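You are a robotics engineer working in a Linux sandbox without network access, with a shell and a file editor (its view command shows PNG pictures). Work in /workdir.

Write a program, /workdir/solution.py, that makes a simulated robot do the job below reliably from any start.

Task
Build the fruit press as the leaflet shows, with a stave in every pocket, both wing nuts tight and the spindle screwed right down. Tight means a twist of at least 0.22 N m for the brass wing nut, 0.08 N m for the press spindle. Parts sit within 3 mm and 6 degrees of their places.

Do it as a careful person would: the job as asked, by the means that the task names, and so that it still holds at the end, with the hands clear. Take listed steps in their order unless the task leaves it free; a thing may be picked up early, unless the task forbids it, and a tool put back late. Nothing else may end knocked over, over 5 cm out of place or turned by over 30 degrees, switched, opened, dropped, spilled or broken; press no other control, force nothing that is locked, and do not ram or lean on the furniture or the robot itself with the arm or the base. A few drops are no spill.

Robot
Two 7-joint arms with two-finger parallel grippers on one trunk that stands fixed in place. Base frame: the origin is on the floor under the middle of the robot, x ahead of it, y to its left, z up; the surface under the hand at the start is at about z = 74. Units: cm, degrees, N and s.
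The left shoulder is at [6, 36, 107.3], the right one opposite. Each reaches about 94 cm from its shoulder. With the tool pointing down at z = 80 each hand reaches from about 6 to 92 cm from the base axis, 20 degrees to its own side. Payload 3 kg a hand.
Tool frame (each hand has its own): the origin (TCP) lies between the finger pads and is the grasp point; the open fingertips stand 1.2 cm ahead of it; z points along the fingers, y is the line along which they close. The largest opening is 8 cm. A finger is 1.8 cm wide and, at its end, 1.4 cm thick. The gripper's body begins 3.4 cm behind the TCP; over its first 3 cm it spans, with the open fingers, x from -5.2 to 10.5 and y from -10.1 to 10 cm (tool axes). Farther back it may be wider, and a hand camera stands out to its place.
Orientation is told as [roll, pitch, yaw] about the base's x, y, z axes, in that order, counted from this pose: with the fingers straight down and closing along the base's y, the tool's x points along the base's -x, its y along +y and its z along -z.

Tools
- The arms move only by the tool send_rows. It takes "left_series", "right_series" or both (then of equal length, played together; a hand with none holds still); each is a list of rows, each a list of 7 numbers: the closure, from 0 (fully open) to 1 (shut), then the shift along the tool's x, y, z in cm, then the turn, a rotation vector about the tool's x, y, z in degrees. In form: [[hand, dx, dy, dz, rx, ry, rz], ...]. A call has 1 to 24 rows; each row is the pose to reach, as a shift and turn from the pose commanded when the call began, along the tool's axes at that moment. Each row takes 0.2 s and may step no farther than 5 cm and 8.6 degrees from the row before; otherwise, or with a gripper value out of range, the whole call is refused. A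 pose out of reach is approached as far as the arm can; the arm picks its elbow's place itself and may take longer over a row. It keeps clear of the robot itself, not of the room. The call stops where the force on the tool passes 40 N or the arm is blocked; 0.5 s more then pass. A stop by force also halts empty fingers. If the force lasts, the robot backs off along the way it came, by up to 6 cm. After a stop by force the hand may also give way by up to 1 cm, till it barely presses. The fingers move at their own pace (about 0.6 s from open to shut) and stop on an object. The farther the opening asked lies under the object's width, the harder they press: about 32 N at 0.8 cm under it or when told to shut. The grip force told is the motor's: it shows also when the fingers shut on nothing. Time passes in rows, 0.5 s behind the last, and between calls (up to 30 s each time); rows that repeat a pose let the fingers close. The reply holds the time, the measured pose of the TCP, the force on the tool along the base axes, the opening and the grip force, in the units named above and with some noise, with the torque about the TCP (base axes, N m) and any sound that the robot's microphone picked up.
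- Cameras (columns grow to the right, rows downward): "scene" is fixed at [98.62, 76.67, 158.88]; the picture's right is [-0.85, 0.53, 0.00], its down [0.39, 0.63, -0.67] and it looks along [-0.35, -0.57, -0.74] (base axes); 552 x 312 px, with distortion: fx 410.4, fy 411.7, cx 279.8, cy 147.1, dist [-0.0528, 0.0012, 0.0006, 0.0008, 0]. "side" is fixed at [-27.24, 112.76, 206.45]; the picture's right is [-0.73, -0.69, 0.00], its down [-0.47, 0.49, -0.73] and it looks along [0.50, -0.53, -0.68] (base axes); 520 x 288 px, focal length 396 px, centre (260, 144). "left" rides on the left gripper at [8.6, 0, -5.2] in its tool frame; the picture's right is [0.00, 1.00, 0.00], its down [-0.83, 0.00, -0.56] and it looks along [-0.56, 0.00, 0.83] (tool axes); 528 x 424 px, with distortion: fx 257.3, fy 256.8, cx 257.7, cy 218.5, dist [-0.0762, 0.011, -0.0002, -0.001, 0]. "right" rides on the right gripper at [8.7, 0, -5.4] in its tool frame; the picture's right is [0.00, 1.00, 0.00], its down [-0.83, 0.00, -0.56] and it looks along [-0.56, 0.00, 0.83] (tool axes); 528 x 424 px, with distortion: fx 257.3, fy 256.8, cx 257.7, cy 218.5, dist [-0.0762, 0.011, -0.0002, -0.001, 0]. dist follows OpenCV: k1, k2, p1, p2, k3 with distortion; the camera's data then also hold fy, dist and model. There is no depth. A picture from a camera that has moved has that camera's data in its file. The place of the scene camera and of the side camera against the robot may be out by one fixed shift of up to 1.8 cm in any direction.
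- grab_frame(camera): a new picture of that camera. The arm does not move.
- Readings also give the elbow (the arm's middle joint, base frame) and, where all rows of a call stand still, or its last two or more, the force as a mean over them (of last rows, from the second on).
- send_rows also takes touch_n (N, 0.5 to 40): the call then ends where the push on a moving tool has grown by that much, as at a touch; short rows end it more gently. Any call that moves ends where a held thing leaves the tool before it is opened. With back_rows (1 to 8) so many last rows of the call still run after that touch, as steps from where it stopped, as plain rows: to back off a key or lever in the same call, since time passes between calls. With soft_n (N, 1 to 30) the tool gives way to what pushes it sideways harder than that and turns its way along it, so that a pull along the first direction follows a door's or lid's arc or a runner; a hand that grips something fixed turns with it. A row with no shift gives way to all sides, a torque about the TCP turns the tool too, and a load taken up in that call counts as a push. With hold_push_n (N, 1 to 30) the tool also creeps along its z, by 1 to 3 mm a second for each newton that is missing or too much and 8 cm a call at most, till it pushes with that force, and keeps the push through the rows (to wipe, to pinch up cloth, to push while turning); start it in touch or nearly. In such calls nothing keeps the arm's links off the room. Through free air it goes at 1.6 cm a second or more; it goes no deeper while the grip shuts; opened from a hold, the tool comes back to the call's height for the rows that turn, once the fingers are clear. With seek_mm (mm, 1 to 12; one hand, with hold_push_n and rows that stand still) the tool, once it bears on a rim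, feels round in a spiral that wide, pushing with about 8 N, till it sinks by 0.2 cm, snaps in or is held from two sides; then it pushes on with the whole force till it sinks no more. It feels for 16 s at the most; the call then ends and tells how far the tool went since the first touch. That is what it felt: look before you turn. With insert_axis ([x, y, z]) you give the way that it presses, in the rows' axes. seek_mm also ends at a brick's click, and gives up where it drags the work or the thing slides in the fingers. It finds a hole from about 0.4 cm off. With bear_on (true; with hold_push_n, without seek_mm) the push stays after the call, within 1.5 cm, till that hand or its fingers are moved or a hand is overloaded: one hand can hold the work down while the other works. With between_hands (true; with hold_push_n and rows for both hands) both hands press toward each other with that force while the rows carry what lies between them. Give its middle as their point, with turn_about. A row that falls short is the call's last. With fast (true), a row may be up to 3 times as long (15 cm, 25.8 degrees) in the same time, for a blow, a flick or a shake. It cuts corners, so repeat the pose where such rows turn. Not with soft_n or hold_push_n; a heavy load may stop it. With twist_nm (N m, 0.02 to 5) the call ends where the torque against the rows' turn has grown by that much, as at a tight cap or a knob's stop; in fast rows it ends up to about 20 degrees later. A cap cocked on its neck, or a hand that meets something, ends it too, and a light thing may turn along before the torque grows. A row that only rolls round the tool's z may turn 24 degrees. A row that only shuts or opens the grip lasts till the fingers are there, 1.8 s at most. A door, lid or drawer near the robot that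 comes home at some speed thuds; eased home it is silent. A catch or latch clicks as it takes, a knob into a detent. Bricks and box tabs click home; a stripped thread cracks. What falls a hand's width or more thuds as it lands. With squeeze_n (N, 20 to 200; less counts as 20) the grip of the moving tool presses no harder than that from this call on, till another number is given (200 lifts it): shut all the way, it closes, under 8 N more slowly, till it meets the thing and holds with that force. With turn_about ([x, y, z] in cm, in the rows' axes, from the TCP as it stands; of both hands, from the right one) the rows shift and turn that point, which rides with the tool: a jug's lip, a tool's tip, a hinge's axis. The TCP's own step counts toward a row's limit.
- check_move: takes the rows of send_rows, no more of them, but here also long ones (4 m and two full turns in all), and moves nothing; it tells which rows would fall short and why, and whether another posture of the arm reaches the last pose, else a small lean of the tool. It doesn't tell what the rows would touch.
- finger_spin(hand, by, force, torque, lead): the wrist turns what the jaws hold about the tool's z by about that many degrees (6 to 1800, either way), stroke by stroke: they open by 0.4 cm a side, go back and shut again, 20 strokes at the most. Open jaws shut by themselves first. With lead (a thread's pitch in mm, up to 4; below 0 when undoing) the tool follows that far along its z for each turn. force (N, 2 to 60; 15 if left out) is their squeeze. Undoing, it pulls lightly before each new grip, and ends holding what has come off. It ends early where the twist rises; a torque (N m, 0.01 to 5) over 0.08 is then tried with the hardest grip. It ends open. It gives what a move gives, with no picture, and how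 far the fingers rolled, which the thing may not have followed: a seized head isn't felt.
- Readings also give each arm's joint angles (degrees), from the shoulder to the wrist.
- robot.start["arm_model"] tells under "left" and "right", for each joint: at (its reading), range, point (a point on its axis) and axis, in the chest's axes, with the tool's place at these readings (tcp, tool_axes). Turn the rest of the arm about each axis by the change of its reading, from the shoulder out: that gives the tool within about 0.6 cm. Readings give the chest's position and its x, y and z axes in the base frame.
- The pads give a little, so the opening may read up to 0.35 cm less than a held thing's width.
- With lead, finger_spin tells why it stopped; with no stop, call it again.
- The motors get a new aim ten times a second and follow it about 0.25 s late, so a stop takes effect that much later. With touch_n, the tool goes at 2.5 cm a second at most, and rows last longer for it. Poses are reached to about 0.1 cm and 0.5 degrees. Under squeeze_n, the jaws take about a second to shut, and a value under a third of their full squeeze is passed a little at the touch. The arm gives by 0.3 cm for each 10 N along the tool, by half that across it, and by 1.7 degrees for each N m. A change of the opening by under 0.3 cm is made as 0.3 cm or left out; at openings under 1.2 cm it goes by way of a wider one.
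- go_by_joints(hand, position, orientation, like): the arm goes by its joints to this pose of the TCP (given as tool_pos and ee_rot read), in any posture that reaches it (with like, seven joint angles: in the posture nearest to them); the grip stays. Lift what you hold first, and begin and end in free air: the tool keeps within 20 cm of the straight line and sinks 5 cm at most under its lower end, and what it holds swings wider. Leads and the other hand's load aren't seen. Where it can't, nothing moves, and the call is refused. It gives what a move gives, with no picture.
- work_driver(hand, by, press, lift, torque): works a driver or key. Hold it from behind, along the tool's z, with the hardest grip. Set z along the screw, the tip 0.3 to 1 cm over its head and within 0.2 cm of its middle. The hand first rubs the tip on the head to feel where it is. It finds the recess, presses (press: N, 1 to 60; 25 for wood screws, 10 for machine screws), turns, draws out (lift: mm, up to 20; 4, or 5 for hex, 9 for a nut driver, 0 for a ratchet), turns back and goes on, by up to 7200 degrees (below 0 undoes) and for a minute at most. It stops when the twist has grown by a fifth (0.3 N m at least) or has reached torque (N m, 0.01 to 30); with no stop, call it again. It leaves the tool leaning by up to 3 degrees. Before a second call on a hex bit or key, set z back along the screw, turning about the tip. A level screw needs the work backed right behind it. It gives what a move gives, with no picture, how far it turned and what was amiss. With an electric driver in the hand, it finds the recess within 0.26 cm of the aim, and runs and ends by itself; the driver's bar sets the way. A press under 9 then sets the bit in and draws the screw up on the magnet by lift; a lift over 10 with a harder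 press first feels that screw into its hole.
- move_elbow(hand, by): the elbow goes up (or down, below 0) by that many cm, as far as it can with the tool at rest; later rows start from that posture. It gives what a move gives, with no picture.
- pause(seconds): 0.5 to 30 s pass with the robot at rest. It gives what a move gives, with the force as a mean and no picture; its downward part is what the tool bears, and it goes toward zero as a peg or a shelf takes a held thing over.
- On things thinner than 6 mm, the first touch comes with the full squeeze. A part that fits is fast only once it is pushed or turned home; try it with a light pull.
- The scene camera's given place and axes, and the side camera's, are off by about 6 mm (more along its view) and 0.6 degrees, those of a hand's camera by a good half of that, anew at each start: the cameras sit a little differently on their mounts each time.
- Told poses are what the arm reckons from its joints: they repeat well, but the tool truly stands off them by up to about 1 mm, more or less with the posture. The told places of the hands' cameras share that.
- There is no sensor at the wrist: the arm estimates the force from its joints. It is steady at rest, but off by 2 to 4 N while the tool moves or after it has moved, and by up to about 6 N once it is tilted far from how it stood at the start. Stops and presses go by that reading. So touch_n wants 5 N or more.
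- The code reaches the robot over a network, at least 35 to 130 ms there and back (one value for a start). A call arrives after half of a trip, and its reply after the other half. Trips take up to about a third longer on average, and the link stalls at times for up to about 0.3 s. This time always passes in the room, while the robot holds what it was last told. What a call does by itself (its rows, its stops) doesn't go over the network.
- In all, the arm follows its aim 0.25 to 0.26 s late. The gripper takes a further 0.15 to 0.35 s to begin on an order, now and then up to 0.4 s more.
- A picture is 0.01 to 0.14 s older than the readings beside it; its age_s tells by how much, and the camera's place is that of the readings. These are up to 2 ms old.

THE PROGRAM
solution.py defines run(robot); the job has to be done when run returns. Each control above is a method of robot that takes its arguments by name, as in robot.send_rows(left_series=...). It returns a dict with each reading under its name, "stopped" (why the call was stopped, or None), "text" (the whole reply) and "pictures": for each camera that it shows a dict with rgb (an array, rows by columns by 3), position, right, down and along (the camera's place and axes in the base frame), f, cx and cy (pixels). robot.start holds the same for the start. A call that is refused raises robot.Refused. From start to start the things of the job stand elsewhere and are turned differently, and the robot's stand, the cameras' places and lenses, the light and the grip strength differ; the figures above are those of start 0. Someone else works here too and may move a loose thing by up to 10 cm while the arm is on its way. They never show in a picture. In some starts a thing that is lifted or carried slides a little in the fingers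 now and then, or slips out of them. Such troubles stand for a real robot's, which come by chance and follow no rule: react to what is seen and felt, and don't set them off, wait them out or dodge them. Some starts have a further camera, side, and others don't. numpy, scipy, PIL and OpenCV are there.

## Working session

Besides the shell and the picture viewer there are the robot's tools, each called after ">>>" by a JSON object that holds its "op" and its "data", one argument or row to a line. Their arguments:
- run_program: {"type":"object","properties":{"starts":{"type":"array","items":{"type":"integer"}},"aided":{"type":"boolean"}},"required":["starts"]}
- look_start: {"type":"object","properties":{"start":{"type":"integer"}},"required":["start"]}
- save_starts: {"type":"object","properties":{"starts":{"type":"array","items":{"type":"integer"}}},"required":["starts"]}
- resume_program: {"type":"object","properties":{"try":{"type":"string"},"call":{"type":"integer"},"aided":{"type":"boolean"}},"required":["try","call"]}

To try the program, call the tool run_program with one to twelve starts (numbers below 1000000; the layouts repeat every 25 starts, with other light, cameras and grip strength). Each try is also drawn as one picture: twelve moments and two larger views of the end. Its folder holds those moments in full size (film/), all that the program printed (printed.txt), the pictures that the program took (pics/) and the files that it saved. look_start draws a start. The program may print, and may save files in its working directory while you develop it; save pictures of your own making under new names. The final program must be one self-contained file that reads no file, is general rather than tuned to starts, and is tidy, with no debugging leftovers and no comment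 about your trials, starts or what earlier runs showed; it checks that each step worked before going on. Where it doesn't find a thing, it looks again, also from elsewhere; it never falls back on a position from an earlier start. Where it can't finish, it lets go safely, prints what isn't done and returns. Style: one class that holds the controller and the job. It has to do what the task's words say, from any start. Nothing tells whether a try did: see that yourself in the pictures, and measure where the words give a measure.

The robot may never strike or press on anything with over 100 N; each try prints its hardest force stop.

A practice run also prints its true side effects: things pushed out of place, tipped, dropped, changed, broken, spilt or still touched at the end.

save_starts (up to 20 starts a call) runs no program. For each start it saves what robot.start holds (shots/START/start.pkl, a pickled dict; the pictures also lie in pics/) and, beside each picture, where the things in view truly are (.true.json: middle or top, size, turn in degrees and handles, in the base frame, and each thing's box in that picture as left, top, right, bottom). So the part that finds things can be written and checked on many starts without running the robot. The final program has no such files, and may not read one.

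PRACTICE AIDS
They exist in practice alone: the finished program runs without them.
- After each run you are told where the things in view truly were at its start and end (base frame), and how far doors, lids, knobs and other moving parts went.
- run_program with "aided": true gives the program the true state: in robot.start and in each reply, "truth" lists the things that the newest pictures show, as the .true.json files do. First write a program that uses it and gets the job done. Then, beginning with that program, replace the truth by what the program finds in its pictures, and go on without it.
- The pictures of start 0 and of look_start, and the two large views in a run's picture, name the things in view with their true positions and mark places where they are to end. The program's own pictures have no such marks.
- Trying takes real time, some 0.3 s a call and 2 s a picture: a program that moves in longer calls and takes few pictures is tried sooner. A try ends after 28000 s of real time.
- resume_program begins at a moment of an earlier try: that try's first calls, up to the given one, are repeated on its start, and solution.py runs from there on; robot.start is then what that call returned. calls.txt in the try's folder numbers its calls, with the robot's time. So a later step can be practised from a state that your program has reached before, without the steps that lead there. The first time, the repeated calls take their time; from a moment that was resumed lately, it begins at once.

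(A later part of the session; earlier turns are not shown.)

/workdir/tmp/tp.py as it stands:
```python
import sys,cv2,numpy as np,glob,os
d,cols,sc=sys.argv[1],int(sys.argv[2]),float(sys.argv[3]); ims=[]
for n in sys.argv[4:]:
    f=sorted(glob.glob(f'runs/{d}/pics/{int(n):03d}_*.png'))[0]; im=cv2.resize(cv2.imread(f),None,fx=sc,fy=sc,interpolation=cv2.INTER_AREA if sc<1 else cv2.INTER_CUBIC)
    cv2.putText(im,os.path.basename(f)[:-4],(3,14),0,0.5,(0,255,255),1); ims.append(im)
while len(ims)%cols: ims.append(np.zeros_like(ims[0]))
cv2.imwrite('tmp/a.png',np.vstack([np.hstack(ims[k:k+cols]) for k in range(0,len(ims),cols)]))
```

>>> {"op": "run_program", "data": {
  "starts": [193,194,195,196,197,198,199,200,201,202,203,204]
}}

```text
start 193: the program ran to its end; ended at 1386 s after 801 calls; force stops 0; side effects: none; picture: runs/071_start193/film.png
truly, at the start (base frame, cm): press pan middle [68.0, -4.0, 81.7], turned 67.0 degrees; drain plate middle [83.8, 18.5, 75.3], turned 91.0 degrees; beech stave middle [59.5, 37.6, 79.0], turned -84.0 degrees; beech stave middle [60.0, 32.2, 79.0], turned -84.0 degrees; beech stave middle [60.6, 26.8, 79.0], turned -84.0 degrees; beech stave middle [61.1, 21.5, 79.0], turned -84.0 degrees; beech stave middle [64.4, 38.1, 79.0], turned -84.0 degrees; beech stave middle [65.0, 32.7, 79.0], turned -84.0 degrees; beech stave middle [65.6, 27.3, 79.0], turned -84.0 degrees; beech stave middle [66.1, 22.0, 79.0], turned -84.0 degrees; beech stave middle [69.4, 38.6, 79.0], turned -84.0 degrees; beech stave middle [70.0, 33.2, 79.0], turned -84.0 degrees; beech stave middle [70.5, 27.9, 79.0], turned -84.0 degrees; beech stave middle [71.1, 22.5, 79.0], turned -84.0 degrees; red hoop middle [84.7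, -30.1, 74.8], turned -172.0 degrees; pressure plate middle [88.4, 36.0, 76.7], turned -3.0 degrees
truly, at the end (base frame, cm): press pan middle [64.5, -1.5, 81.7], turned 82.0 degrees; drain plate middle [63.3, -1.3, 78.3], turned 68.0 degrees; beech stave middle [65.4, 3.5, 81.5], turned -22.0 degrees; beech stave middle [67.5, 1.8, 81.5], turned -53.0 degrees; beech stave middle [68.6, -0.6, 81.5], turned -83.0 degrees; beech stave middle [68.2, -3.3, 81.5], turned -113.0 degrees; beech stave middle [66.5, -5.5, 81.5], turned -143.0 degrees; beech stave middle [64.0, -6.5, 81.5], turned 7.0 degrees; beech stave middle [61.3, -6.2, 81.5], turned -23.0 degrees; beech stave middle [59.2, -4.5, 81.5], turned -53.0 degrees; beech stave middle [58.2, -1.9, 81.5], turned -83.0 degrees; beech stave middle [58.5, 0.7, 81.5], turned -112.0 degrees; beech stave middle [60.2, 2.8, 81.5], turned -142.0 degrees; beech stave middle [62.7, 3.9, 81.5], turned 7.0 degrees; red hoop middle [63.4, -1.3, 85.4], turned 82.0 degrees; pressure plate middle [63.4, -1.3, 82.3], turned -56.0 degrees
The drain is in place.
The stave 1 is in place.
The stave 2 is in place.
The stave 3 is in place.
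The stave 4 is in place.
The stave 5 is in place.
The stave 6 is in place.
The stave 7 is in place.
The stave 8 is in place.
The stave 9 is in place.
The stave 10 is in place.
The stave 11 is in place.
The stave 12 is in place.
The hoop is in place.
The plate is in place.
The beam is in place.
The first nut holds a twist of 0.80 N m.
The first nut is in place.
The second nut holds a twist of 0.71 N m.
The second nut is in place.
The spindle holds a twist of 0.85 N m.
The spindle is in place.
The press is built.

start 194: the program ran to its end; ended at 1378 s after 827 calls; force stops 0; side effects: none; picture: runs/071_start194/film.png
truly, at the start (base frame, cm): press pan middle [77.2, 8.5, 81.7], turned 1.0 degrees; drain plate middle [79.1, 26.3, 75.3], turned 113.0 degrees; beech stave middle [55.1, 40.0, 79.0], turned -94.0 degrees; beech stave middle [54.7, 34.6, 79.0], turned -94.0 degrees; beech stave middle [54.3, 29.2, 79.0], turned -94.0 degrees; beech stave middle [53.9, 23.9, 79.0], turned -94.0 degrees; beech stave middle [60.1, 39.7, 79.0], turned -94.0 degrees; beech stave middle [59.7, 34.3, 79.0], turned -94.0 degrees; beech stave middle [59.3, 28.9, 79.0], turned -94.0 degrees; beech stave middle [58.9, 23.5, 79.0], turned -94.0 degrees; beech stave middle [65.0, 39.3, 79.0], turned -94.0 degrees; beech stave middle [64.7, 33.9, 79.0], turned -94.0 degrees; beech stave middle [64.3, 28.5, 79.0], turned -94.0 degrees; beech stave middle [63.9, 23.1, 79.0], turned -94.0 degrees; red hoop middle [90.8, -29.4, 74.8], turned 92.0 degrees; pressure plate middle [74.1, 45.1, 76.7], turned 99.0 degrees
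truly, at the end (base frame, cm): press pan middle [61.9, 5.0, 81.7], turned -34.0 degrees; drain plate middle [62.6, 6.0, 78.3], turned 94.0 degrees; beech stave middle [66.0, 2.0, 81.5], turned -139.0 degrees; beech stave middle [63.6, 0.9, 81.5], turned 11.0 degrees; beech stave middle [60.9, 1.0, 81.5], turned -19.0 degrees; beech stave middle [58.7, 2.5, 81.5], turned -49.0 degrees; beech stave middle [57.5, 5.0, 81.5], turned -79.0 degrees; beech stave middle [66.6, 9.4, 81.5], turned -49.0 degrees; beech stave middle [67.8, 7.0, 81.5], turned -79.0 degrees; beech stave middle [67.6, 4.2, 81.5], turned -109.0 degrees; red hoop middle [62.7, 6.0, 85.4], turned 146.0 degrees; pressure plate middle [62.6, 6.0, 82.3], turned 51.0 degrees; press crossbar middle [62.7, 6.0, 88.4], turned 146.0 degrees; brass wing nut middle [71.7, -0.2, 89.6], turned 94.0 degrees; brass wing nut middle [53.5, 12.1, 89.6], turned 22.0 degrees; press spindle middle [62.7, 6.0, 88.9], turned -165.0 degrees
The drain is in place.
The stave 1 is in place.
The stave 2 is in place.
The stave 3 is in place.
The stave 4 is in place.
The stave 5 is in place.
The stave 6 is in place.
The stave 7 is in place.
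The stave 8 is in place.
The stave 9 is in place.
The stave 10 is in place.
The stave 11 is in place.
The stave 12 is in place.
The hoop is in place.
The plate is in place.
The beam is in place.
Trouble: the first nut is not where it was seen.
The first nut holds a twist of 0.68 N m.
The first nut is in place.
The second nut holds a twist of 0.88 N m.
The second nut is in place.
The spindle holds a twist of 0.53 N m.
The spindle is in place.
The press is built.

start 195: the program ran to its end; ended at 1422 s after 839 calls; force stops 0; side effects: none; picture: runs/071_start195/film.png
truly, at the start (base frame, cm): press pan middle [68.8, 6.8, 81.7], turned 63.0 degrees; drain plate middle [90.0, 14.8, 75.3], turned 16.0 degrees; beech stave middle [59.8, 44.6, 79.0], turned -90.0 degrees; beech stave middle [59.8, 39.2, 79.0], turned -90.0 degrees; beech stave middle [59.8, 33.8, 79.0], turned -90.0 degrees; beech stave middle [59.7, 28.4, 79.0], turned -90.0 degrees; beech stave middle [64.8, 44.6, 79.0], turned -90.0 degrees; beech stave middle [64.8, 39.2, 79.0], turned -90.0 degrees; beech stave middle [64.8, 33.8, 79.0], turned -90.0 degrees; beech stave middle [64.7, 28.4, 79.0], turned -90.0 degrees; beech stave middle [69.8, 44.6, 79.0], turned -90.0 degrees; beech stave middle [69.8, 39.2, 79.0], turned -90.0 degrees; beech stave middle [69.8, 33.8, 79.0], turned -90.0 degrees; beech stave middle [69.7, 28.4, 79.0], turned -90.0 degrees; red hoop middle [83.3, -19.8, 74.8], turned -109.0 degrees; pressure plate middle [92.0, 30.5, 76.7], turned -50.0 degrees
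truly, at the end (base frame, cm): press pan middle [66.1, 5.5, 81.7], turned 119.0 degrees; drain plate middle [65.1, 4.9, 78.3], turned 75.0 degrees; beech stave middle [63.8, 10.0, 81.5], turned 14.0 degrees; beech stave middle [66.5, 10.0, 81.5], turned -16.0 degrees; beech stave middle [68.8, 8.6, 81.5], turned -47.0 degrees; beech stave middle [70.1, 6.2, 81.5], turned -77.0 degrees; beech stave middle [70.1, 3.5, 81.5], turned -107.0 degrees; beech stave middle [68.6, 1.1, 81.5], turned -136.0 degrees; beech stave middle [66.3, -0.2, 81.5], turned 14.0 degrees; beech stave middle [63.6, -0.1, 81.5], turned -16.0 degrees; beech stave middle [61.3, 1.3, 81.5], turned -46.0 degrees; beech stave middle [59.9, 3.7, 81.5], turned -76.0 degrees; beech stave middle [60.0, 6.5, 81.5], turned -106.0 degrees; beech stave middle [61.4, 8.7, 81.5], turned -136.0 degrees; red hoop middle [65.1, 5.0, 85.4], turned -61.0 degrees; pressure plate middle [65.1, 4.9, 82.3], turned -8.0 degrees
The drain is in place.
The stave 1 is in place.
The stave 2 is in place.
The stave 3 is in place.
The stave 4 is in place.
The stave 5 is in place.
The stave 6 is in place.
The stave 7 is in place.
The stave 8 is in place.
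The stave 9 is in place.
The stave 10 is in place.
The stave 11 is in place.
The stave 12 is in place.
The hoop is in place.
The plate is in place.
The beam is in place.
The first nut holds a twist of 0.86 N m.
The first nut is in place.
The second nut holds a twist of 0.73 N m.
The second nut is in place.
The spindle holds a twist of 1.47 N m.
The spindle is in place.
The press is built.

start 196: the program ran to its end; ended at 1390 s after 816 calls; force stops 0; side effects: none; picture: runs/071_start196/film.png
truly, at the start (base frame, cm): press pan middle [76.1, -4.4, 81.7], turned -127.0 degrees; drain plate middle [79.0, 21.5, 75.3], turned -173.0 degrees; beech stave middle [58.2, 33.6, 79.0], turned -83.0 degrees; beech stave middle [58.9, 28.3, 79.0], turned -83.0 degrees; beech stave middle [59.5, 22.9, 79.0], turned -83.0 degrees; beech stave middle [60.2, 17.5, 79.0], turned -83.0 degrees; beech stave middle [63.2, 34.2, 79.0], turned -83.0 degrees; beech stave middle [63.9, 28.9, 79.0], turned -83.0 degrees; beech stave middle [64.5, 23.5, 79.0], turned -83.0 degrees; beech stave middle [65.2, 18.1, 79.0], turned -83.0 degrees; beech stave middle [68.2, 34.8, 79.0], turned -83.0 degrees; beech stave middle [68.8, 29.5, 79.0], turned -83.0 degrees; beech stave middle [69.5, 24.1, 79.0], turned -83.0 degrees; beech stave middle [70.1, 18.7, 79.0], turned -83.0 degrees; red hoop middle [84.2, -33.7, 74.8], turned -109.0 degrees; pressure plate middle [81.9, 32.7, 76.7], turned 91.0 degrees
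truly, at the end (base frame, cm): press pan middle [62.2, -3.6, 81.7], turned -98.0 degrees; drain plate middle [63.4, -3.8, 78.3], turned -90.0 degrees; beech stave middle [61.4, -8.6, 81.5], turned -23.0 degrees; beech stave middle [59.2, -7.0, 81.5], turned -53.0 degrees; beech stave middle [58.2, -4.4, 81.5], turned -83.0 degrees; beech stave middle [58.6, -1.7, 81.5], turned -113.0 degrees; beech stave middle [60.2, 0.4, 81.5], turned -143.0 degrees; beech stave middle [62.7, 1.4, 81.5], turned 7.0 degrees; beech stave middle [65.4, 1.0, 81.5], turned -24.0 degrees; beech stave middle [67.6, -0.6, 81.5], turned -53.0 degrees; beech stave middle [68.6, -3.2, 81.5], turned -83.0 degrees; beech stave middle [68.3, -5.8, 81.5], turned -113.0 degrees; beech stave middle [66.6, -7.9, 81.5], turned -143.0 degrees; beech stave middle [64.0, -9.0, 81.5], turned 7.0 degrees; red hoop middle [63.4, -3.7, 85.4], turned 82.0 degrees; pressure plate middle [63.4, -3.8, 82.3], turned 76.0 degrees
The drain is in place.
The stave 1 is in place.
The stave 2 is in place.
The stave 3 is in place.
The stave 4 is in place.
The stave 5 is in place.
The stave 6 is in place.
The stave 7 is in place.
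The stave 8 is in place.
The stave 9 is in place.
The stave 10 is in place.
The stave 11 is in place.
The stave 12 is in place.
The hoop is in place.
Trouble: the plate is not where it was seen.
The plate is in place.
The beam is in place.
The first nut holds a twist of 1.17 N m.
The first nut is in place.
The second nut holds a twist of 1.03 N m.
The second nut is in place.
The spindle holds a twist of 0.55 N m.
The spindle is in place.
The press is built.

start 197: the program ran to its end; ended at 1478 s after 878 calls; force stops 0; side effects: none; picture: runs/071_start197/film.png
truly, at the start (base frame, cm): press pan middle [65.1, 16.5, 81.7], turned 5.0 degrees; drain plate middle [85.5, 21.5, 75.3], turned 15.0 degrees; beech stave middle [51.5, 52.9, 79.0], turned -90.0 degrees; beech stave middle [51.5, 47.5, 79.0], turned -90.0 degrees; beech stave middle [51.5, 42.1, 79.0], turned -90.0 degrees; beech stave middle [51.5, 36.7, 79.0], turned -90.0 degrees; beech stave middle [56.5, 52.9, 79.0], turned -90.0 degrees; beech stave middle [56.5, 47.5, 79.0], turned -90.0 degrees; beech stave middle [56.5, 42.1, 79.0], turned -90.0 degrees; beech stave middle [56.5, 36.7, 79.0], turned -90.0 degrees; beech stave middle [61.5, 52.9, 79.0], turned -90.0 degrees; beech stave middle [61.5, 47.5, 79.0], turned -90.0 degrees; beech stave middle [61.5, 42.1, 79.0], turned -90.0 degrees; beech stave middle [61.5, 36.7, 79.0], turned -90.0 degrees; red hoop middle [74.8, -12.9, 74.8], turned 169.0 degrees; pressure plate middle [82.0, 35.9, 76.7], turned 29.0 degrees
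truly, at the end (base frame, cm): press pan middle [58.5, 13.2, 81.7], turned -50.0 degrees; drain plate middle [59.4, 14.0, 78.3], turned -52.0 degrees; beech stave middle [61.6, 9.2, 81.5], turned -155.0 degrees; beech stave middle [58.9, 8.7, 81.5], turned -5.0 degrees; beech stave middle [56.4, 9.7, 81.5], turned -35.0 degrees; beech stave middle [54.6, 11.7, 81.5], turned -65.0 degrees; beech stave middle [54.1, 14.4, 81.5], turned -96.0 degrees; beech stave middle [55.1, 17.0, 81.5], turned -125.0 degrees; beech stave middle [57.2, 18.7, 81.5], turned 25.0 degrees; beech stave middle [59.8, 19.1, 81.5], turned -5.0 degrees; beech stave middle [62.4, 18.2, 81.5], turned -35.0 degrees; beech stave middle [64.1, 16.2, 81.5], turned -65.0 degrees; beech stave middle [64.6, 13.5, 81.5], turned -95.0 degrees; beech stave middle [63.7, 11.0, 81.5], turned -125.0 degrees; red hoop middle [59.4, 14.0, 85.4], turned -49.0 degrees; pressure plate middle [59.4, 13.9, 82.3], turned -5.0 degrees
Trouble: the drain slipped out of the fingers.
The drain is in place.
The stave 1 is in place.
The stave 2 is in place.
The stave 3 is in place.
The stave 4 is in place.
The stave 5 is in place.
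The stave 6 is in place.
The stave 7 is in place.
The stave 8 is in place.
The stave 9 is in place.
The stave 10 is in place.
The stave 11 is in place.
The stave 12 is in place.
The hoop is in place.
The plate is in place.
The beam is in place.
The first nut holds a twist of 0.69 N m.
The first nut is in place.
Trouble: the second nut slipped out of the fingers.
The second nut holds a twist of 0.83 N m.
The second nut is in place.
The spindle holds a twist of 0.49 N m.
The spindle is in place.
The press is built.

start 198: the program ran to its end; ended at 2787 s after 1502 calls; force stops 0; side effects: none; picture: runs/071_start198/film.png
truly, at the start (base frame, cm): press pan middle [70.7, 3.3, 81.7], turned 115.0 degrees; drain plate middle [50.9, 7.4, 75.3], turned -99.0 degrees; beech stave middle [50.5, 43.2, 79.0], turned -76.0 degrees; beech stave middle [51.8, 37.9, 79.0], turned -76.0 degrees; beech stave middle [53.1, 32.7, 79.0], turned -76.0 degrees; beech stave middle [54.4, 27.4, 79.0], turned -76.0 degrees; beech stave middle [55.3, 44.4, 79.0], turned -76.0 degrees; beech stave middle [56.6, 39.1, 79.0], turned -76.0 degrees; beech stave middle [58.0, 33.9, 79.0], turned -76.0 degrees; beech stave middle [59.3, 28.7, 79.0], turned -76.0 degrees; beech stave middle [60.2, 45.6, 79.0], turned -76.0 degrees; beech stave middle [61.5, 40.4, 79.0], turned -76.0 degrees; beech stave middle [62.8, 35.1, 79.0], turned -76.0 degrees; beech stave middle [64.1, 29.9, 79.0], turned -76.0 degrees; red hoop middle [73.8, -27.2, 74.8], turned -58.0 degrees; pressure plate middle [80.9, 33.1, 76.7], turned 68.0 degrees
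truly, at the end (base frame, cm): press pan middle [66.8, 1.8, 81.7], turned 115.0 degrees; drain plate middle [65.7, 1.4, 78.3], turned -90.0 degrees; beech stave middle [64.9, 6.4, 81.5], turned 9.0 degrees; beech stave middle [67.6, 6.2, 81.5], turned -21.0 degrees; beech stave middle [69.8, 4.6, 81.5], turned -51.0 degrees; beech stave middle [71.0, 2.1, 81.5], turned -80.0 degrees; beech stave middle [70.7, -0.6, 81.5], turned -111.0 degrees; beech stave middle [69.1, -2.8, 81.5], turned -141.0 degrees; beech stave middle [66.6, -3.9, 81.5], turned 10.0 degrees; beech stave middle [63.9, -3.6, 81.5], turned -21.0 degrees; beech stave middle [61.7, -2.0, 81.5], turned -50.0 degrees; beech stave middle [60.6, 0.4, 81.5], turned -80.0 degrees; beech stave middle [60.8, 3.2, 81.5], turned -110.0 degrees; beech stave middle [62.4, 5.3, 81.5], turned -140.0 degrees; red hoop middle [65.9, 1.4, 85.5], turned 114.0 degrees; pressure plate middle [65.5, 1.5, 82.3], turned 11.0 degrees
The drain is in place.
The stave 1 is in place.
The stave 2 is in place.
The stave 3 is in place.
The stave 4 is in place.
The stave 5 is in place.
The stave 6 is in place.
The stave 7 is in place.
The stave 8 is in place.
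The stave 9 is in place.
The stave 10 is in place.
The stave 11 is in place.
The stave 12 is in place.
The hoop is in place.
The plate is in place.
Trouble: the beam is not seen in its place.
The beam is in place.
The first nut holds a twist of 0.74 N m.
The first nut is in place.
The second nut holds a twist of 0.86 N m.
The second nut is in place.
Trouble: the spindle does not get tight.
Trouble: the thread of the spindle does not catch.
Trouble: the spindle has to be found first.
Trouble: the spindle is not where it was seen.
Trouble: the spindle is not where it was seen.
Trouble: the spindle has to be found first.
Trouble: the spindle is not where it was seen.
Trouble: the spindle is not where it was seen.
Trouble: the spindle is not where it was seen.
Not done: spindle.

start 199: the program ran to its end; ended at 1441 s after 820 calls; force stops 0; side effects: none; picture: runs/071_start199/film.png
truly, at the start (base frame, cm): press pan middle [78.9, 5.6, 81.7], turned 119.0 degrees; drain plate middle [79.5, 34.1, 75.3], turned -22.0 degrees; beech stave middle [58.1, 43.0, 79.0], turned -83.0 degrees; beech stave middle [58.7, 37.6, 79.0], turned -83.0 degrees; beech stave middle [59.4, 32.3, 79.0], turned -83.0 degrees; beech stave middle [60.1, 26.9, 79.0], turned -83.0 degrees; beech stave middle [63.0, 43.6, 79.0], turned -83.0 degrees; beech stave middle [63.7, 38.2, 79.0], turned -83.0 degrees; beech stave middle [64.4, 32.9, 79.0], turned -83.0 degrees; beech stave middle [65.0, 27.5, 79.0], turned -83.0 degrees; beech stave middle [68.0, 44.2, 79.0], turned -83.0 degrees; beech stave middle [68.6, 38.9, 79.0], turned -83.0 degrees; beech stave middle [69.3, 33.5, 79.0], turned -83.0 degrees; beech stave middle [70.0, 28.1, 79.0], turned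 -83.0 degrees; red hoop middle [86.9, -20.7, 74.8], turned -87.0 degrees; pressure plate middle [83.0, 48.8, 76.7], turned 80.0 degrees
truly, at the end (base frame, cm): press pan middle [67.0, 4.2, 81.7], turned 119.0 degrees; drain plate middle [65.9, 3.6, 78.3], turned 23.0 degrees; beech stave middle [64.7, 8.7, 81.5], turned 14.0 degrees; beech stave middle [67.3, 8.7, 81.5], turned -16.0 degrees; beech stave middle [69.7, 7.3, 81.5], turned -46.0 degrees; beech stave middle [71.0, 4.9, 81.5], turned -76.0 degrees; beech stave middle [71.0, 2.3, 81.5], turned -106.0 degrees; beech stave middle [69.6, -0.1, 81.5], turned -136.0 degrees; beech stave middle [67.2, -1.5, 81.5], turned -165.0 degrees; beech stave middle [64.6, -1.4, 81.5], turned -16.0 degrees; beech stave middle [62.2, 0.0, 81.5], turned -45.0 degrees; beech stave middle [60.9, 2.3, 81.5], turned -76.0 degrees; beech stave middle [60.9, 5.0, 81.5], turned -106.0 degrees; beech stave middle [62.2, 7.4, 81.5], turned -136.0 degrees; red hoop middle [66.0, 3.7, 85.4], turned -60.0 degrees; pressure plate middle [66.0, 3.6, 82.3], turned 19.0 degrees
The drain is in place.
The stave 1 is in place.
The stave 2 is in place.
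The stave 3 is in place.
The stave 4 is in place.
The stave 5 is in place.
The stave 6 is in place.
The stave 7 is in place.
The stave 8 is in place.
The stave 9 is in place.
The stave 10 is in place.
The stave 11 is in place.
The stave 12 is in place.
The hoop is in place.
The plate is in place.
The beam is in place.
The first nut holds a twist of 0.88 N m.
The first nut is in place.
Trouble: the second nut slipped out of the fingers.
The second nut holds a twist of 0.87 N m.
The second nut is in place.
The spindle holds a twist of 0.54 N m.
The spindle is in place.
The press is built.

start 200: the program ran to its end; ended at 1410 s after 842 calls; force stops 0; side effects: none; picture: runs/071_start200/film.png
truly, at the start (base frame, cm): press pan middle [67.7, 14.6, 81.7], turned -173.0 degrees; drain plate middle [89.2, 35.7, 75.3], turned 173.0 degrees; beech stave middle [49.4, 49.0, 79.0], turned -86.0 degrees; beech stave middle [49.8, 43.6, 79.0], turned -86.0 degrees; beech stave middle [50.1, 38.2, 79.0], turned -86.0 degrees; beech stave middle [50.5, 32.8, 79.0], turned -86.0 degrees; beech stave middle [54.4, 49.3, 79.0], turned -86.0 degrees; beech stave middle [54.7, 43.9, 79.0], turned -86.0 degrees; beech stave middle [55.1, 38.5, 79.0], turned -86.0 degrees; beech stave middle [55.5, 33.1, 79.0], turned -86.0 degrees; beech stave middle [59.4, 49.6, 79.0], turned -86.0 degrees; beech stave middle [59.7, 44.3, 79.0], turned -86.0 degrees; beech stave middle [60.1, 38.9, 79.0], turned -86.0 degrees; beech stave middle [60.5, 33.5, 79.0], turned -86.0 degrees; red hoop middle [72.5, -11.7, 74.8], turned -95.0 degrees; pressure plate middle [71.2, 47.6, 76.7], turned -87.0 degrees
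truly, at the end (base frame, cm): press pan middle [58.2, 14.5, 81.7], turned 151.0 degrees; drain plate middle [57.7, 13.5, 78.3], turned -52.0 degrees; beech stave middle [53.9, 17.1, 81.5], turned -134.0 degrees; beech stave middle [56.2, 18.5, 81.5], turned 16.0 degrees; beech stave middle [58.9, 18.6, 81.5], turned -14.0 degrees; beech stave middle [61.3, 17.3, 81.5], turned -44.0 degrees; beech stave middle [62.7, 15.0, 81.5], turned -73.0 degrees; beech stave middle [62.8, 12.3, 81.5], turned -104.0 degrees; beech stave middle [61.5, 9.9, 81.5], turned -134.0 degrees; beech stave middle [59.1, 8.5, 81.5], turned 16.0 degrees; beech stave middle [56.4, 8.4, 81.5], turned -14.0 degrees; beech stave middle [54.0, 9.7, 81.5], turned -44.0 degrees; beech stave middle [52.7, 12.0, 81.5], turned -73.0 degrees; red hoop middle [57.7, 13.5, 85.4], turned -29.0 degrees; pressure plate middle [57.7, 13.6, 82.3], turned -145.0 degrees; press crossbar middle [57.7, 13.5, 88.4], turned 152.0 degrees
The drain is in place.
The stave 1 is in place.
The stave 2 is in place.
The stave 3 is in place.
The stave 4 is in place.
The stave 5 is in place.
The stave 6 is in place.
The stave 7 is in place.
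The stave 8 is in place.
The stave 9 is in place.
The stave 10 is in place.
The stave 11 is in place.
The stave 12 is in place.
The hoop is in place.
The plate is in place.
Trouble: the beam is not where it was seen.
The beam is in place.
Trouble: the first nut slipped out of the fingers.
The first nut holds a twist of 0.91 N m.
The first nut is in place.
The second nut holds a twist of 0.70 N m.
The second nut is in place.
The spindle holds a twist of 0.63 N m.
The spindle is in place.
The press is built.

start 201: the program ran to its end; ended at 1452 s after 881 calls; force stops 0; side effects: none; picture: runs/071_start201/film.png
truly, at the start (base frame, cm): press pan middle [76.0, 16.2, 81.7], turned 172.0 degrees; drain plate middle [82.6, 38.7, 75.3], turned 58.0 degrees; beech stave middle [56.8, 51.6, 79.0], turned -84.0 degrees; beech stave middle [57.3, 46.2, 79.0], turned -84.0 degrees; beech stave middle [57.9, 40.8, 79.0], turned -84.0 degrees; beech stave middle [58.5, 35.5, 79.0], turned -84.0 degrees; beech stave middle [61.8, 52.1, 79.0], turned -84.0 degrees; beech stave middle [62.3, 46.7, 79.0], turned -84.0 degrees; beech stave middle [62.9, 41.3, 79.0], turned -84.0 degrees; beech stave middle [63.4, 36.0, 79.0], turned -84.0 degrees; beech stave middle [66.7, 52.6, 79.0], turned -84.0 degrees; beech stave middle [67.3, 47.2, 79.0], turned -84.0 degrees; beech stave middle [67.9, 41.9, 79.0], turned -84.0 degrees; beech stave middle [68.4, 36.5, 79.0], turned -84.0 degrees; red hoop middle [86.7, -17.6, 74.8], turned 12.0 degrees; pressure plate middle [77.6, 61.4, 76.7], turned -75.0 degrees
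truly, at the end (base frame, cm): press pan middle [66.8, 10.6, 81.7], turned 129.0 degrees; drain plate middle [65.9, 9.8, 78.3], turned 21.0 degrees; beech stave middle [63.8, 14.6, 81.5], turned 24.0 degrees; beech stave middle [66.4, 15.0, 81.5], turned -6.0 degrees; beech stave middle [69.0, 14.0, 81.5], turned -36.0 degrees; beech stave middle [70.7, 11.9, 81.5], turned -66.0 degrees; beech stave middle [71.1, 9.2, 81.5], turned -96.0 degrees; beech stave middle [70.2, 6.8, 81.5], turned -126.0 degrees; beech stave middle [68.1, 5.0, 81.5], turned -156.0 degrees; beech stave middle [65.4, 4.6, 81.5], turned -6.0 degrees; beech stave middle [62.8, 5.6, 81.5], turned -36.0 degrees; beech stave middle [61.1, 7.6, 81.5], turned -66.0 degrees; beech stave middle [60.7, 10.3, 81.5], turned -96.0 degrees; beech stave middle [61.7, 12.9, 81.5], turned -126.0 degrees; red hoop middle [65.9, 9.8, 85.4], turned 129.0 degrees; pressure plate middle [66.0, 9.7, 82.3], turned -141.0 degrees
The drain is in place.
The stave 1 is in place.
The stave 2 is in place.
The stave 3 is in place.
The stave 4 is in place.
The stave 5 is in place.
The stave 6 is in place.
The stave 7 is in place.
The stave 8 is in place.
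The stave 9 is in place.
The stave 10 is in place.
The stave 11 is in place.
The stave 12 is in place.
The hoop is in place.
The plate is in place.
The beam is in place.
The first nut holds a twist of 0.77 N m.
The first nut is in place.
The second nut holds a twist of 0.76 N m.
The second nut is in place.
The spindle holds a twist of 1.76 N m.
The spindle is in place.
The press is built.

start 202: the program ran to its end; ended at 1386 s after 829 calls; force stops 0; side effects: none; picture: runs/071_start202/film.png
truly, at the start (base frame, cm): press pan middle [73.9, 14.1, 81.7], turned 104.0 degrees; drain plate middle [74.3, 41.5, 75.3], turned -178.0 degrees; beech stave middle [51.7, 51.4, 79.0], turned -90.0 degrees; beech stave middle [51.7, 46.0, 79.0], turned -90.0 degrees; beech stave middle [51.7, 40.6, 79.0], turned -90.0 degrees; beech stave middle [51.7, 35.2, 79.0], turned -90.0 degrees; beech stave middle [56.7, 51.4, 79.0], turned -90.0 degrees; beech stave middle [56.7, 46.0, 79.0], turned -90.0 degrees; beech stave middle [56.7, 40.6, 79.0], turned -90.0 degrees; beech stave middle [56.7, 35.2, 79.0], turned -90.0 degrees; beech stave middle [61.7, 51.5, 79.0], turned -90.0 degrees; beech stave middle [61.7, 46.1, 79.0], turned -90.0 degrees; beech stave middle [61.7, 40.7, 79.0], turned -90.0 degrees; beech stave middle [61.7, 35.3, 79.0], turned -90.0 degrees; red hoop middle [80.1, -16.3, 74.8], turned 141.0 degrees; pressure plate middle [86.9, 50.3, 76.7], turned 20.0 degrees
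truly, at the end (base frame, cm): press pan middle [61.8, 10.9, 81.7], turned 133.0 degrees; drain plate middle [60.9, 10.1, 78.3], turned 134.0 degrees; beech stave middle [58.5, 14.7, 81.5], turned -151.0 degrees; beech stave middle [61.1, 15.3, 81.5], turned -1.0 degrees; beech stave middle [63.7, 14.6, 81.5], turned -32.0 degrees; beech stave middle [65.6, 12.5, 81.5], turned -62.0 degrees; beech stave middle [66.2, 9.9, 81.5], turned -92.0 degrees; beech stave middle [65.4, 7.3, 81.5], turned -122.0 degrees; beech stave middle [63.5, 5.5, 81.5], turned -152.0 degrees; beech stave middle [60.8, 4.8, 81.5], turned -2.0 degrees; beech stave middle [58.2, 5.6, 81.5], turned -32.0 degrees; beech stave middle [56.3, 7.6, 81.5], turned -62.0 degrees; beech stave middle [55.7, 10.3, 81.5], turned -92.0 degrees; beech stave middle [56.5, 12.9, 81.5], turned -122.0 degrees; red hoop middle [61.0, 10.1, 85.4], turned 133.0 degrees; pressure plate middle [60.9, 10.1, 82.3], turned -73.0 degrees
The drain is in place.
The stave 1 is in place.
The stave 2 is in place.
The stave 3 is in place.
The stave 4 is in place.
The stave 5 is in place.
The stave 6 is in place.
The stave 7 is in place.
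The stave 8 is in place.
The stave 9 is in place.
The stave 10 is in place.
The stave 11 is in place.
The stave 12 is in place.
The hoop is in place.
The plate is in place.
The beam is in place.
The first nut holds a twist of 0.72 N m.
The first nut is in place.
Trouble: the second nut slipped out of the fingers.
The second nut holds a twist of 0.86 N m.
The second nut is in place.
The spindle holds a twist of 1.22 N m.
The spindle is in place.
The press is built.

start 203: the program ran to its end; ended at 1367 s after 864 calls; force stops 0; side effects: none; picture: runs/071_start203/film.png
truly, at the start (base frame, cm): press pan middle [60.8, -0.5, 81.7], turned 81.0 degrees; drain plate middle [79.1, 25.4, 75.3], turned -111.0 degrees; beech stave middle [49.7, 34.8, 79.0], turned -83.0 degrees; beech stave middle [50.4, 29.5, 79.0], turned -83.0 degrees; beech stave middle [51.0, 24.1, 79.0], turned -83.0 degrees; beech stave middle [51.7, 18.7, 79.0], turned -83.0 degrees; beech stave middle [54.7, 35.4, 79.0], turned -83.0 degrees; beech stave middle [55.3, 30.1, 79.0], turned -83.0 degrees; beech stave middle [56.0, 24.7, 79.0], turned -83.0 degrees; beech stave middle [56.6, 19.4, 79.0], turned -83.0 degrees; beech stave middle [59.6, 36.0, 79.0], turned -83.0 degrees; beech stave middle [60.3, 30.7, 79.0], turned -83.0 degrees; beech stave middle [61.0, 25.3, 79.0], turned -83.0 degrees; beech stave middle [61.6, 20.0, 79.0], turned -83.0 degrees; red hoop middle [78.4, -31.1, 74.8], turned 85.0 degrees; pressure plate middle [76.4, 42.8, 76.7], turned 64.0 degrees
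truly, at the end (base frame, cm): press pan middle [60.8, -0.4, 81.7], turned 81.0 degrees; drain plate middle [59.6, -0.3, 78.3], turned -120.0 degrees; beech stave middle [61.8, 4.5, 81.5], turned -24.0 degrees; beech stave middle [63.9, 2.8, 81.5], turned -54.0 degrees; beech stave middle [64.9, 0.3, 81.5], turned -84.0 degrees; beech stave middle [64.4, -2.4, 81.5], turned -114.0 degrees; beech stave middle [62.7, -4.5, 81.5], turned -144.0 degrees; beech stave middle [60.2, -5.4, 81.5], turned 6.0 degrees; beech stave middle [57.5, -5.0, 81.5], turned -24.0 degrees; beech stave middle [55.4, -3.3, 81.5], turned -55.0 degrees; beech stave middle [54.4, -0.8, 81.5], turned -84.0 degrees; beech stave middle [54.8, 1.9, 81.5], turned -114.0 degrees; beech stave middle [56.6, 4.0, 81.5], turned -144.0 degrees; beech stave middle [59.1, 5.0, 81.5], turned 6.0 degrees; red hoop middle [59.6, -0.2, 85.4], turned -99.0 degrees; pressure plate middle [59.6, -0.2, 82.3], turned 70.0 degrees
The drain is in place.
The stave 1 is in place.
The stave 2 is in place.
The stave 3 is in place.
The stave 4 is in place.
The stave 5 is in place.
The stave 6 is in place.
The stave 7 is in place.
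The stave 8 is in place.
The stave 9 is in place.
The stave 10 is in place.
The stave 11 is in place.
The stave 12 is in place.
The hoop is in place.
The plate is in place.
The beam is in place.
The first nut holds a twist of 0.70 N m.
The first nut is in place.
Trouble: the second nut slipped out of the fingers.
The second nut holds a twist of 0.70 N m.
The second nut is in place.
The spindle holds a twist of 1.10 N m.
The spindle is in place.
The press is built.

start 204: the program ran to its end; ended at 1312 s after 796 calls; force stops 0; side effects: none; picture: runs/071_start204/film.png
truly, at the start (base frame, cm): press pan middle [71.3, 1.3, 81.7], turned -97.0 degrees; drain plate middle [75.0, 23.9, 75.3], turned -19.0 degrees; beech stave middle [53.4, 41.1, 79.0], turned -88.0 degrees; beech stave middle [53.6, 35.7, 79.0], turned -88.0 degrees; beech stave middle [53.8, 30.3, 79.0], turned -88.0 degrees; beech stave middle [54.0, 24.9, 79.0], turned -88.0 degrees; beech stave middle [58.4, 41.3, 79.0], turned -88.0 degrees; beech stave middle [58.6, 35.9, 79.0], turned -88.0 degrees; beech stave middle [58.8, 30.5, 79.0], turned -88.0 degrees; beech stave middle [58.9, 25.1, 79.0], turned -88.0 degrees; beech stave middle [63.4, 41.5, 79.0], turned -88.0 degrees; beech stave middle [63.6, 36.1, 79.0], turned -88.0 degrees; beech stave middle [63.7, 30.7, 79.0], turned -88.0 degrees; beech stave middle [63.9, 25.3, 79.0], turned -88.0 degrees; red hoop middle [73.1, -25.4, 74.8], turned 90.0 degrees; pressure plate middle [79.0, 44.4, 76.7], turned 33.0 degrees
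truly, at the end (base frame, cm): press pan middle [63.1, 1.0, 81.7], turned -82.0 degrees; drain plate middle [64.2, 1.1, 78.3], turned -70.0 degrees; beech stave middle [63.6, -4.0, 81.5], turned -7.0 degrees; beech stave middle [61.1, -3.0, 81.5], turned -37.0 degrees; beech stave middle [59.4, -0.9, 81.5], turned -67.0 degrees; beech stave middle [59.1, 1.8, 81.5], turned -97.0 degrees; beech stave middle [60.0, 4.3, 81.5], turned -126.0 degrees; beech stave middle [62.2, 6.0, 81.5], turned -157.0 degrees; beech stave middle [64.8, 6.4, 81.5], turned -7.0 degrees; beech stave middle [67.4, 5.4, 81.5], turned -37.0 degrees; beech stave middle [69.1, 3.2, 81.5], turned -67.0 degrees; beech stave middle [69.4, 0.5, 81.5], turned -97.0 degrees; beech stave middle [68.4, -2.0, 81.5], turned -127.0 degrees; beech stave middle [66.3, -3.7, 81.5], turned -157.0 degrees; red hoop middle [64.3, 1.2, 85.4], turned 99.0 degrees; pressure plate middle [64.3, 1.1, 82.3], turned 26.0 degrees
The drain is in place.
The stave 1 is in place.
The stave 2 is in place.
The stave 3 is in place.
The stave 4 is in place.
The stave 5 is in place.
The stave 6 is in place.
The stave 7 is in place.
The stave 8 is in place.
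The stave 9 is in place.
The stave 10 is in place.
The stave 11 is in place.
The stave 12 is in place.
The hoop is in place.
The plate is in place.
The beam is in place.
The first nut holds a twist of 0.83 N m.
The first nut is in place.
The second nut holds a twist of 0.94 N m.
The second nut is in place.
The spindle holds a twist of 1.13 N m.
The spindle is in place.
The press is built.
```

View /workdir/runs/071_start198/film.png

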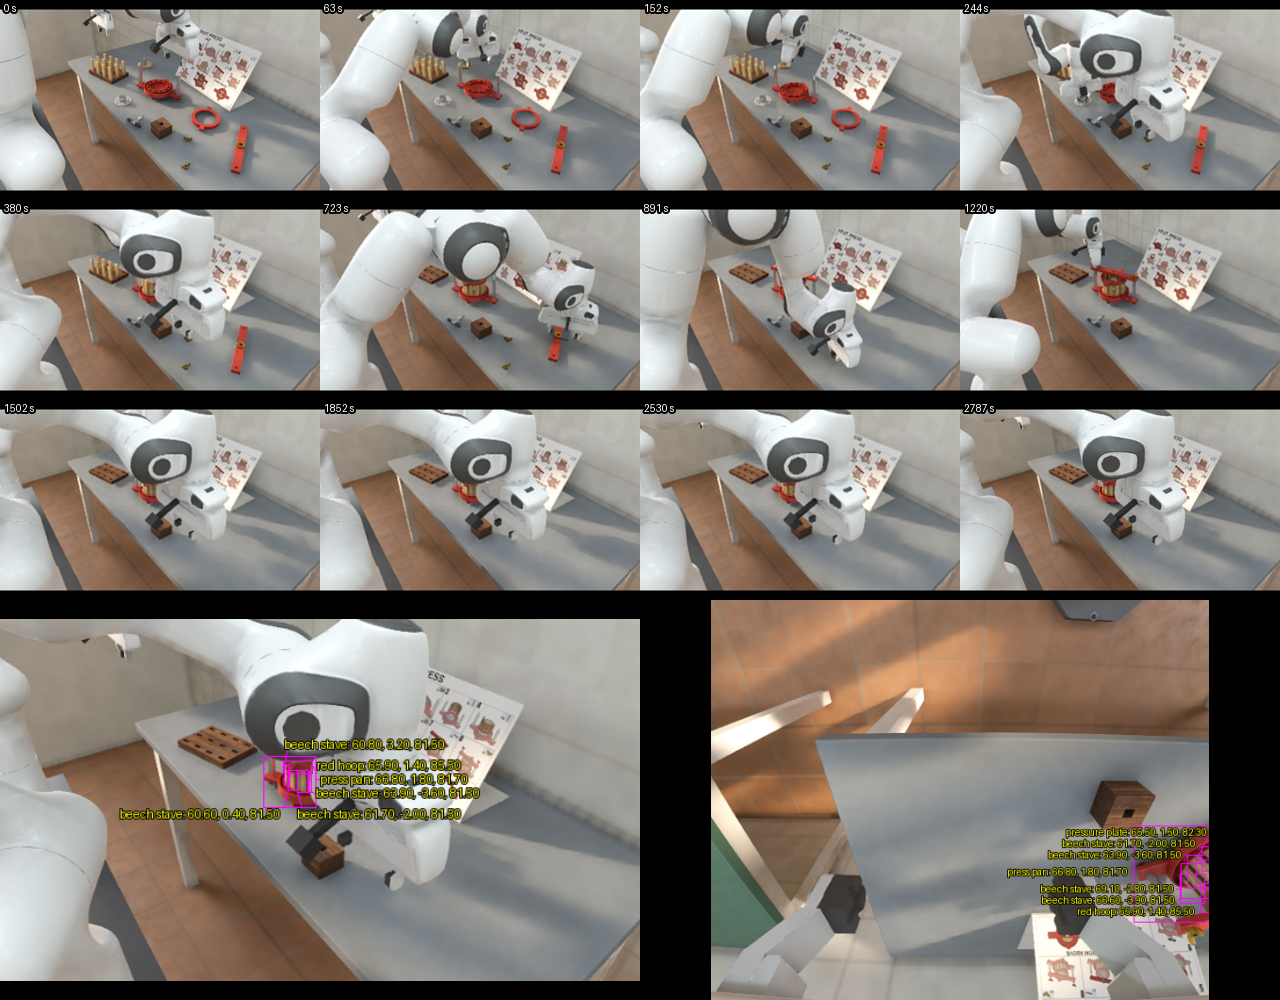

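```bash
cd /workdir; cp solution.py tmp/solution_071.py; ls runs/071_start198/pics/*.png | sed 's/.*\///; s/.png//' | tr '\n' ' ' | cut -c1-3000; echo; grep -n grab_frame runs/071_start198/calls.txt | awk '{printf "%s:%s ", $1,$2}' | sed 's/[0-9]*:\([0-9]*:\)/\1/g' | cut -c1-3000
```

```text
000_left 000_right 000_scene 000_side 005_right 008_right 013_left 017_left 022_right 026_right 030_right 033_right 037_right 041_right 062_left 066_left 070_left 074_left 077_left 081_left 084_left 088_left 091_left 099_right 1027_left 102_right 1042_left 1055_left 1068_left 106_right 1080_left 1092_left 109_right 1108_left 1120_left 1133_left 113_right 1146_left 1161_left 116_right 1173_left 1186_left 1200_left 1215_left 122_right 1231_left 1234_left 1239_right 1242_right 1245_right 1248_right 1251_right 1255_left 1258_left 1262_right 1265_right 1268_right 126_right 1272_left 1275_left 1280_right 1283_right 1286_right 1289_right 1292_right 1296_left 1299_left 129_right 1303_right 1307_right 1310_right 1314_left 1317_left 1321_right 1324_right 1327_right 1330_right 1333_right 1337_left 133_right 1340_left 1345_right 1348_right 1351_right 1355_left 1358_left 1362_right 1366_left 1369_left 136_right 1375_right 1379_left 1382_left 1386_right 1389_right 1392_right 1395_right 1398_right 139_right 1402_left 1405_left 1409_right 1412_right 1415_right 1419_left 1422_left 1427_right 1430_right 1433_right 1436_right 1439_right 143_right 1444_left 1447_left 1451_right 1454_right 1457_right 1461_left 1464_left 1468_right 146_right 1471_right 1474_right 1477_right 1480_right 1484_left 1487_left 1492_right 1495_right 1498_right 1502_left 1505_left 1509_right 1514_left 1517_left 1522_right 1526_left 1529_left 152_left 1533_right 1536_right 1539_right 1542_right 1545_right 1549_left 1552_left 1556_right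 1559_right 1562_right 1566_left 1569_left 1574_right 163_left 171_left 174_left 184_left 195_left 198_left 208_left 216_left 220_left 229_left 238_left 241_left 251_left 260_left 263_left 272_left 282_left 285_left 295_left 304_left 308_left 317_left 327_left 330_left 339_left 348_left 351_left 360_left 370_left 373_left 382_left 392_left 395_left 408_left 416_left 419_left 429_left 440_left 445_right 456_right 463_right 471_left 480_left 488_left 493_right 502_right 509_right 514_left 518_left 521_left 524_left 528_right 531_right 535_left 539_left 544_right 547_right 551_left 554_left 557_left 560_left 565_left 574_left 584_left 588_right 601_right 685_right 695_right 799_left 803_left 815_left 825_left 

4:5.4 7:9.0 11:16.0 14:19.6 18:36.9 21:41.5 24:47.5 27:51.4 30:57.1 33:64.1 49:98.9 52:103.5 55:109.1 58:115.4 61:120.4 64:123.8 67:128.9 70:134.0 73:137.4 79:152.6 82:157.6 85:161.1 88:166.2 91:171.2 94:174.7 99:189.8 102:194.5 105:200.2 108:204.8 111:209.6 114:214.3 117:218.3 120:223.0 125:237.3 135:250.5 142:260.5 145:265.0 154:278.5 164:291.7 167:296.3 176:309.1 184:320.4 187:325.4 196:339.0 204:350.2 207:355.8 216:369.8 224:381.2 227:386.4 236:399.7 245:412.2 248:417.4 257:431.6 266:443.8 269:449.1 278:462.4 287:474.7 290:479.6 299:493.1 307:504.8 310:509.2 319:521.4 328:534.3 331:538.7 340:551.0 349:563.4 352:569.3 364:584.6 372:596.2 375:600.8 384:615.0 395:628.8 400:640.7 410:657.3 417:667.0 424:686.8 433:699.2 441:714.2 445:723.5 454:737.7 461:748.0 466:759.2 469:763.9 472:769.9 475:774.6 479:785.0 482:789.6 486:799.1 489:803.7 494:814.2 497:818.0 501:825.1 504:828.9 507:834.2 510:838.8 514:846.6 523:859.7 533:872.9 537:881.4 549:902.1 630:1063.8 640:1081.1 741:1269.3 745:1278.1 756:1297.7 766:1317.2 963:1698.2 978:1727.5 991:1756.9 1003:1785.2 1015:1813.8 1027:1842.2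 1042:1873.1 1054:1903.2 1067:1932.4 1079:1960.9 1094:1992.0 1106:2020.6 1119:2052.4 1132:2082.3 1147:2114.0 1163:2147.5 1166:2152.2 1170:2163.0 1173:2167.7 1176:2172.7 1179:2177.4 1182:2181.2 1186:2188.2 1189:2192.0 1193:2201.5 1196:2205.3 1199:2210.2 1203:2221.0 1206:2225.7 1211:2237.6 1214:2241.8 1217:2246.7 1220:2251.3 1223:2255.3 1227:2262.4 1230:2266.4 1234:2275.8 1237:2279.6 1240:2284.8 1244:2294.6 1247:2299.2 1251:2309.8 1254:2313.4 1257:2317.6 1260:2322.3 1263:2326.1 1267:2333.6 1270:2337.4 1275:2348.4 1278:2351.9 1281:2356.9 1285:2367.0 1288:2371.7 1292:2382.2 1296:2392.1 1299:2396.8 1304:2408.5 1308:2418.5 1311:2423.2 1315:2433.8 1318:2437.8 1321:2442.6 1324:2447.7 1327:2451.5 1331:2458.6 1334:2462.4 1338:2471.8 1341:2477.1 1344:2482.8 1348:2492.6 1351:2497.2 1356:2509.0 1359:2513.1 1362:2518.2 1365:2523.0 1368:2527.0 1372:2534.1 1375:2538.1 1379:2547.7 1382:2551.4 1385:2556.4 1389:2566.6 1392:2571.3 1396:2582.2 1399:2586.8 1402:2591.7 1405:2596.3 1408:2600.1 1412:2607.2 1415:2611.1 1420:2622.6 1423:2628.3 1426:2632.0 1430:2641.7 1433:2646.3 1437:2656.4 1441:2666.4 1444:2671.0 1449:2682.5 1453:2692.6 1456:2697.2 1460:2708.2 1463:2711.6 1466:2715.7 1469:2720.7 1472:2724.5 1476:2731.6 1479:2735.4 1483:2745.1 1486:2750.4 1489:2755.7 1493:2765.4 1496:2770.1 1501:2782.1 
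```

```bash
cd /workdir && python3 tmp/tp.py 071_start198 4 0.75 488 502 509 514 518 521 528 531 560 565 574 584 799 803 815 825
```

```text
(no output)
```

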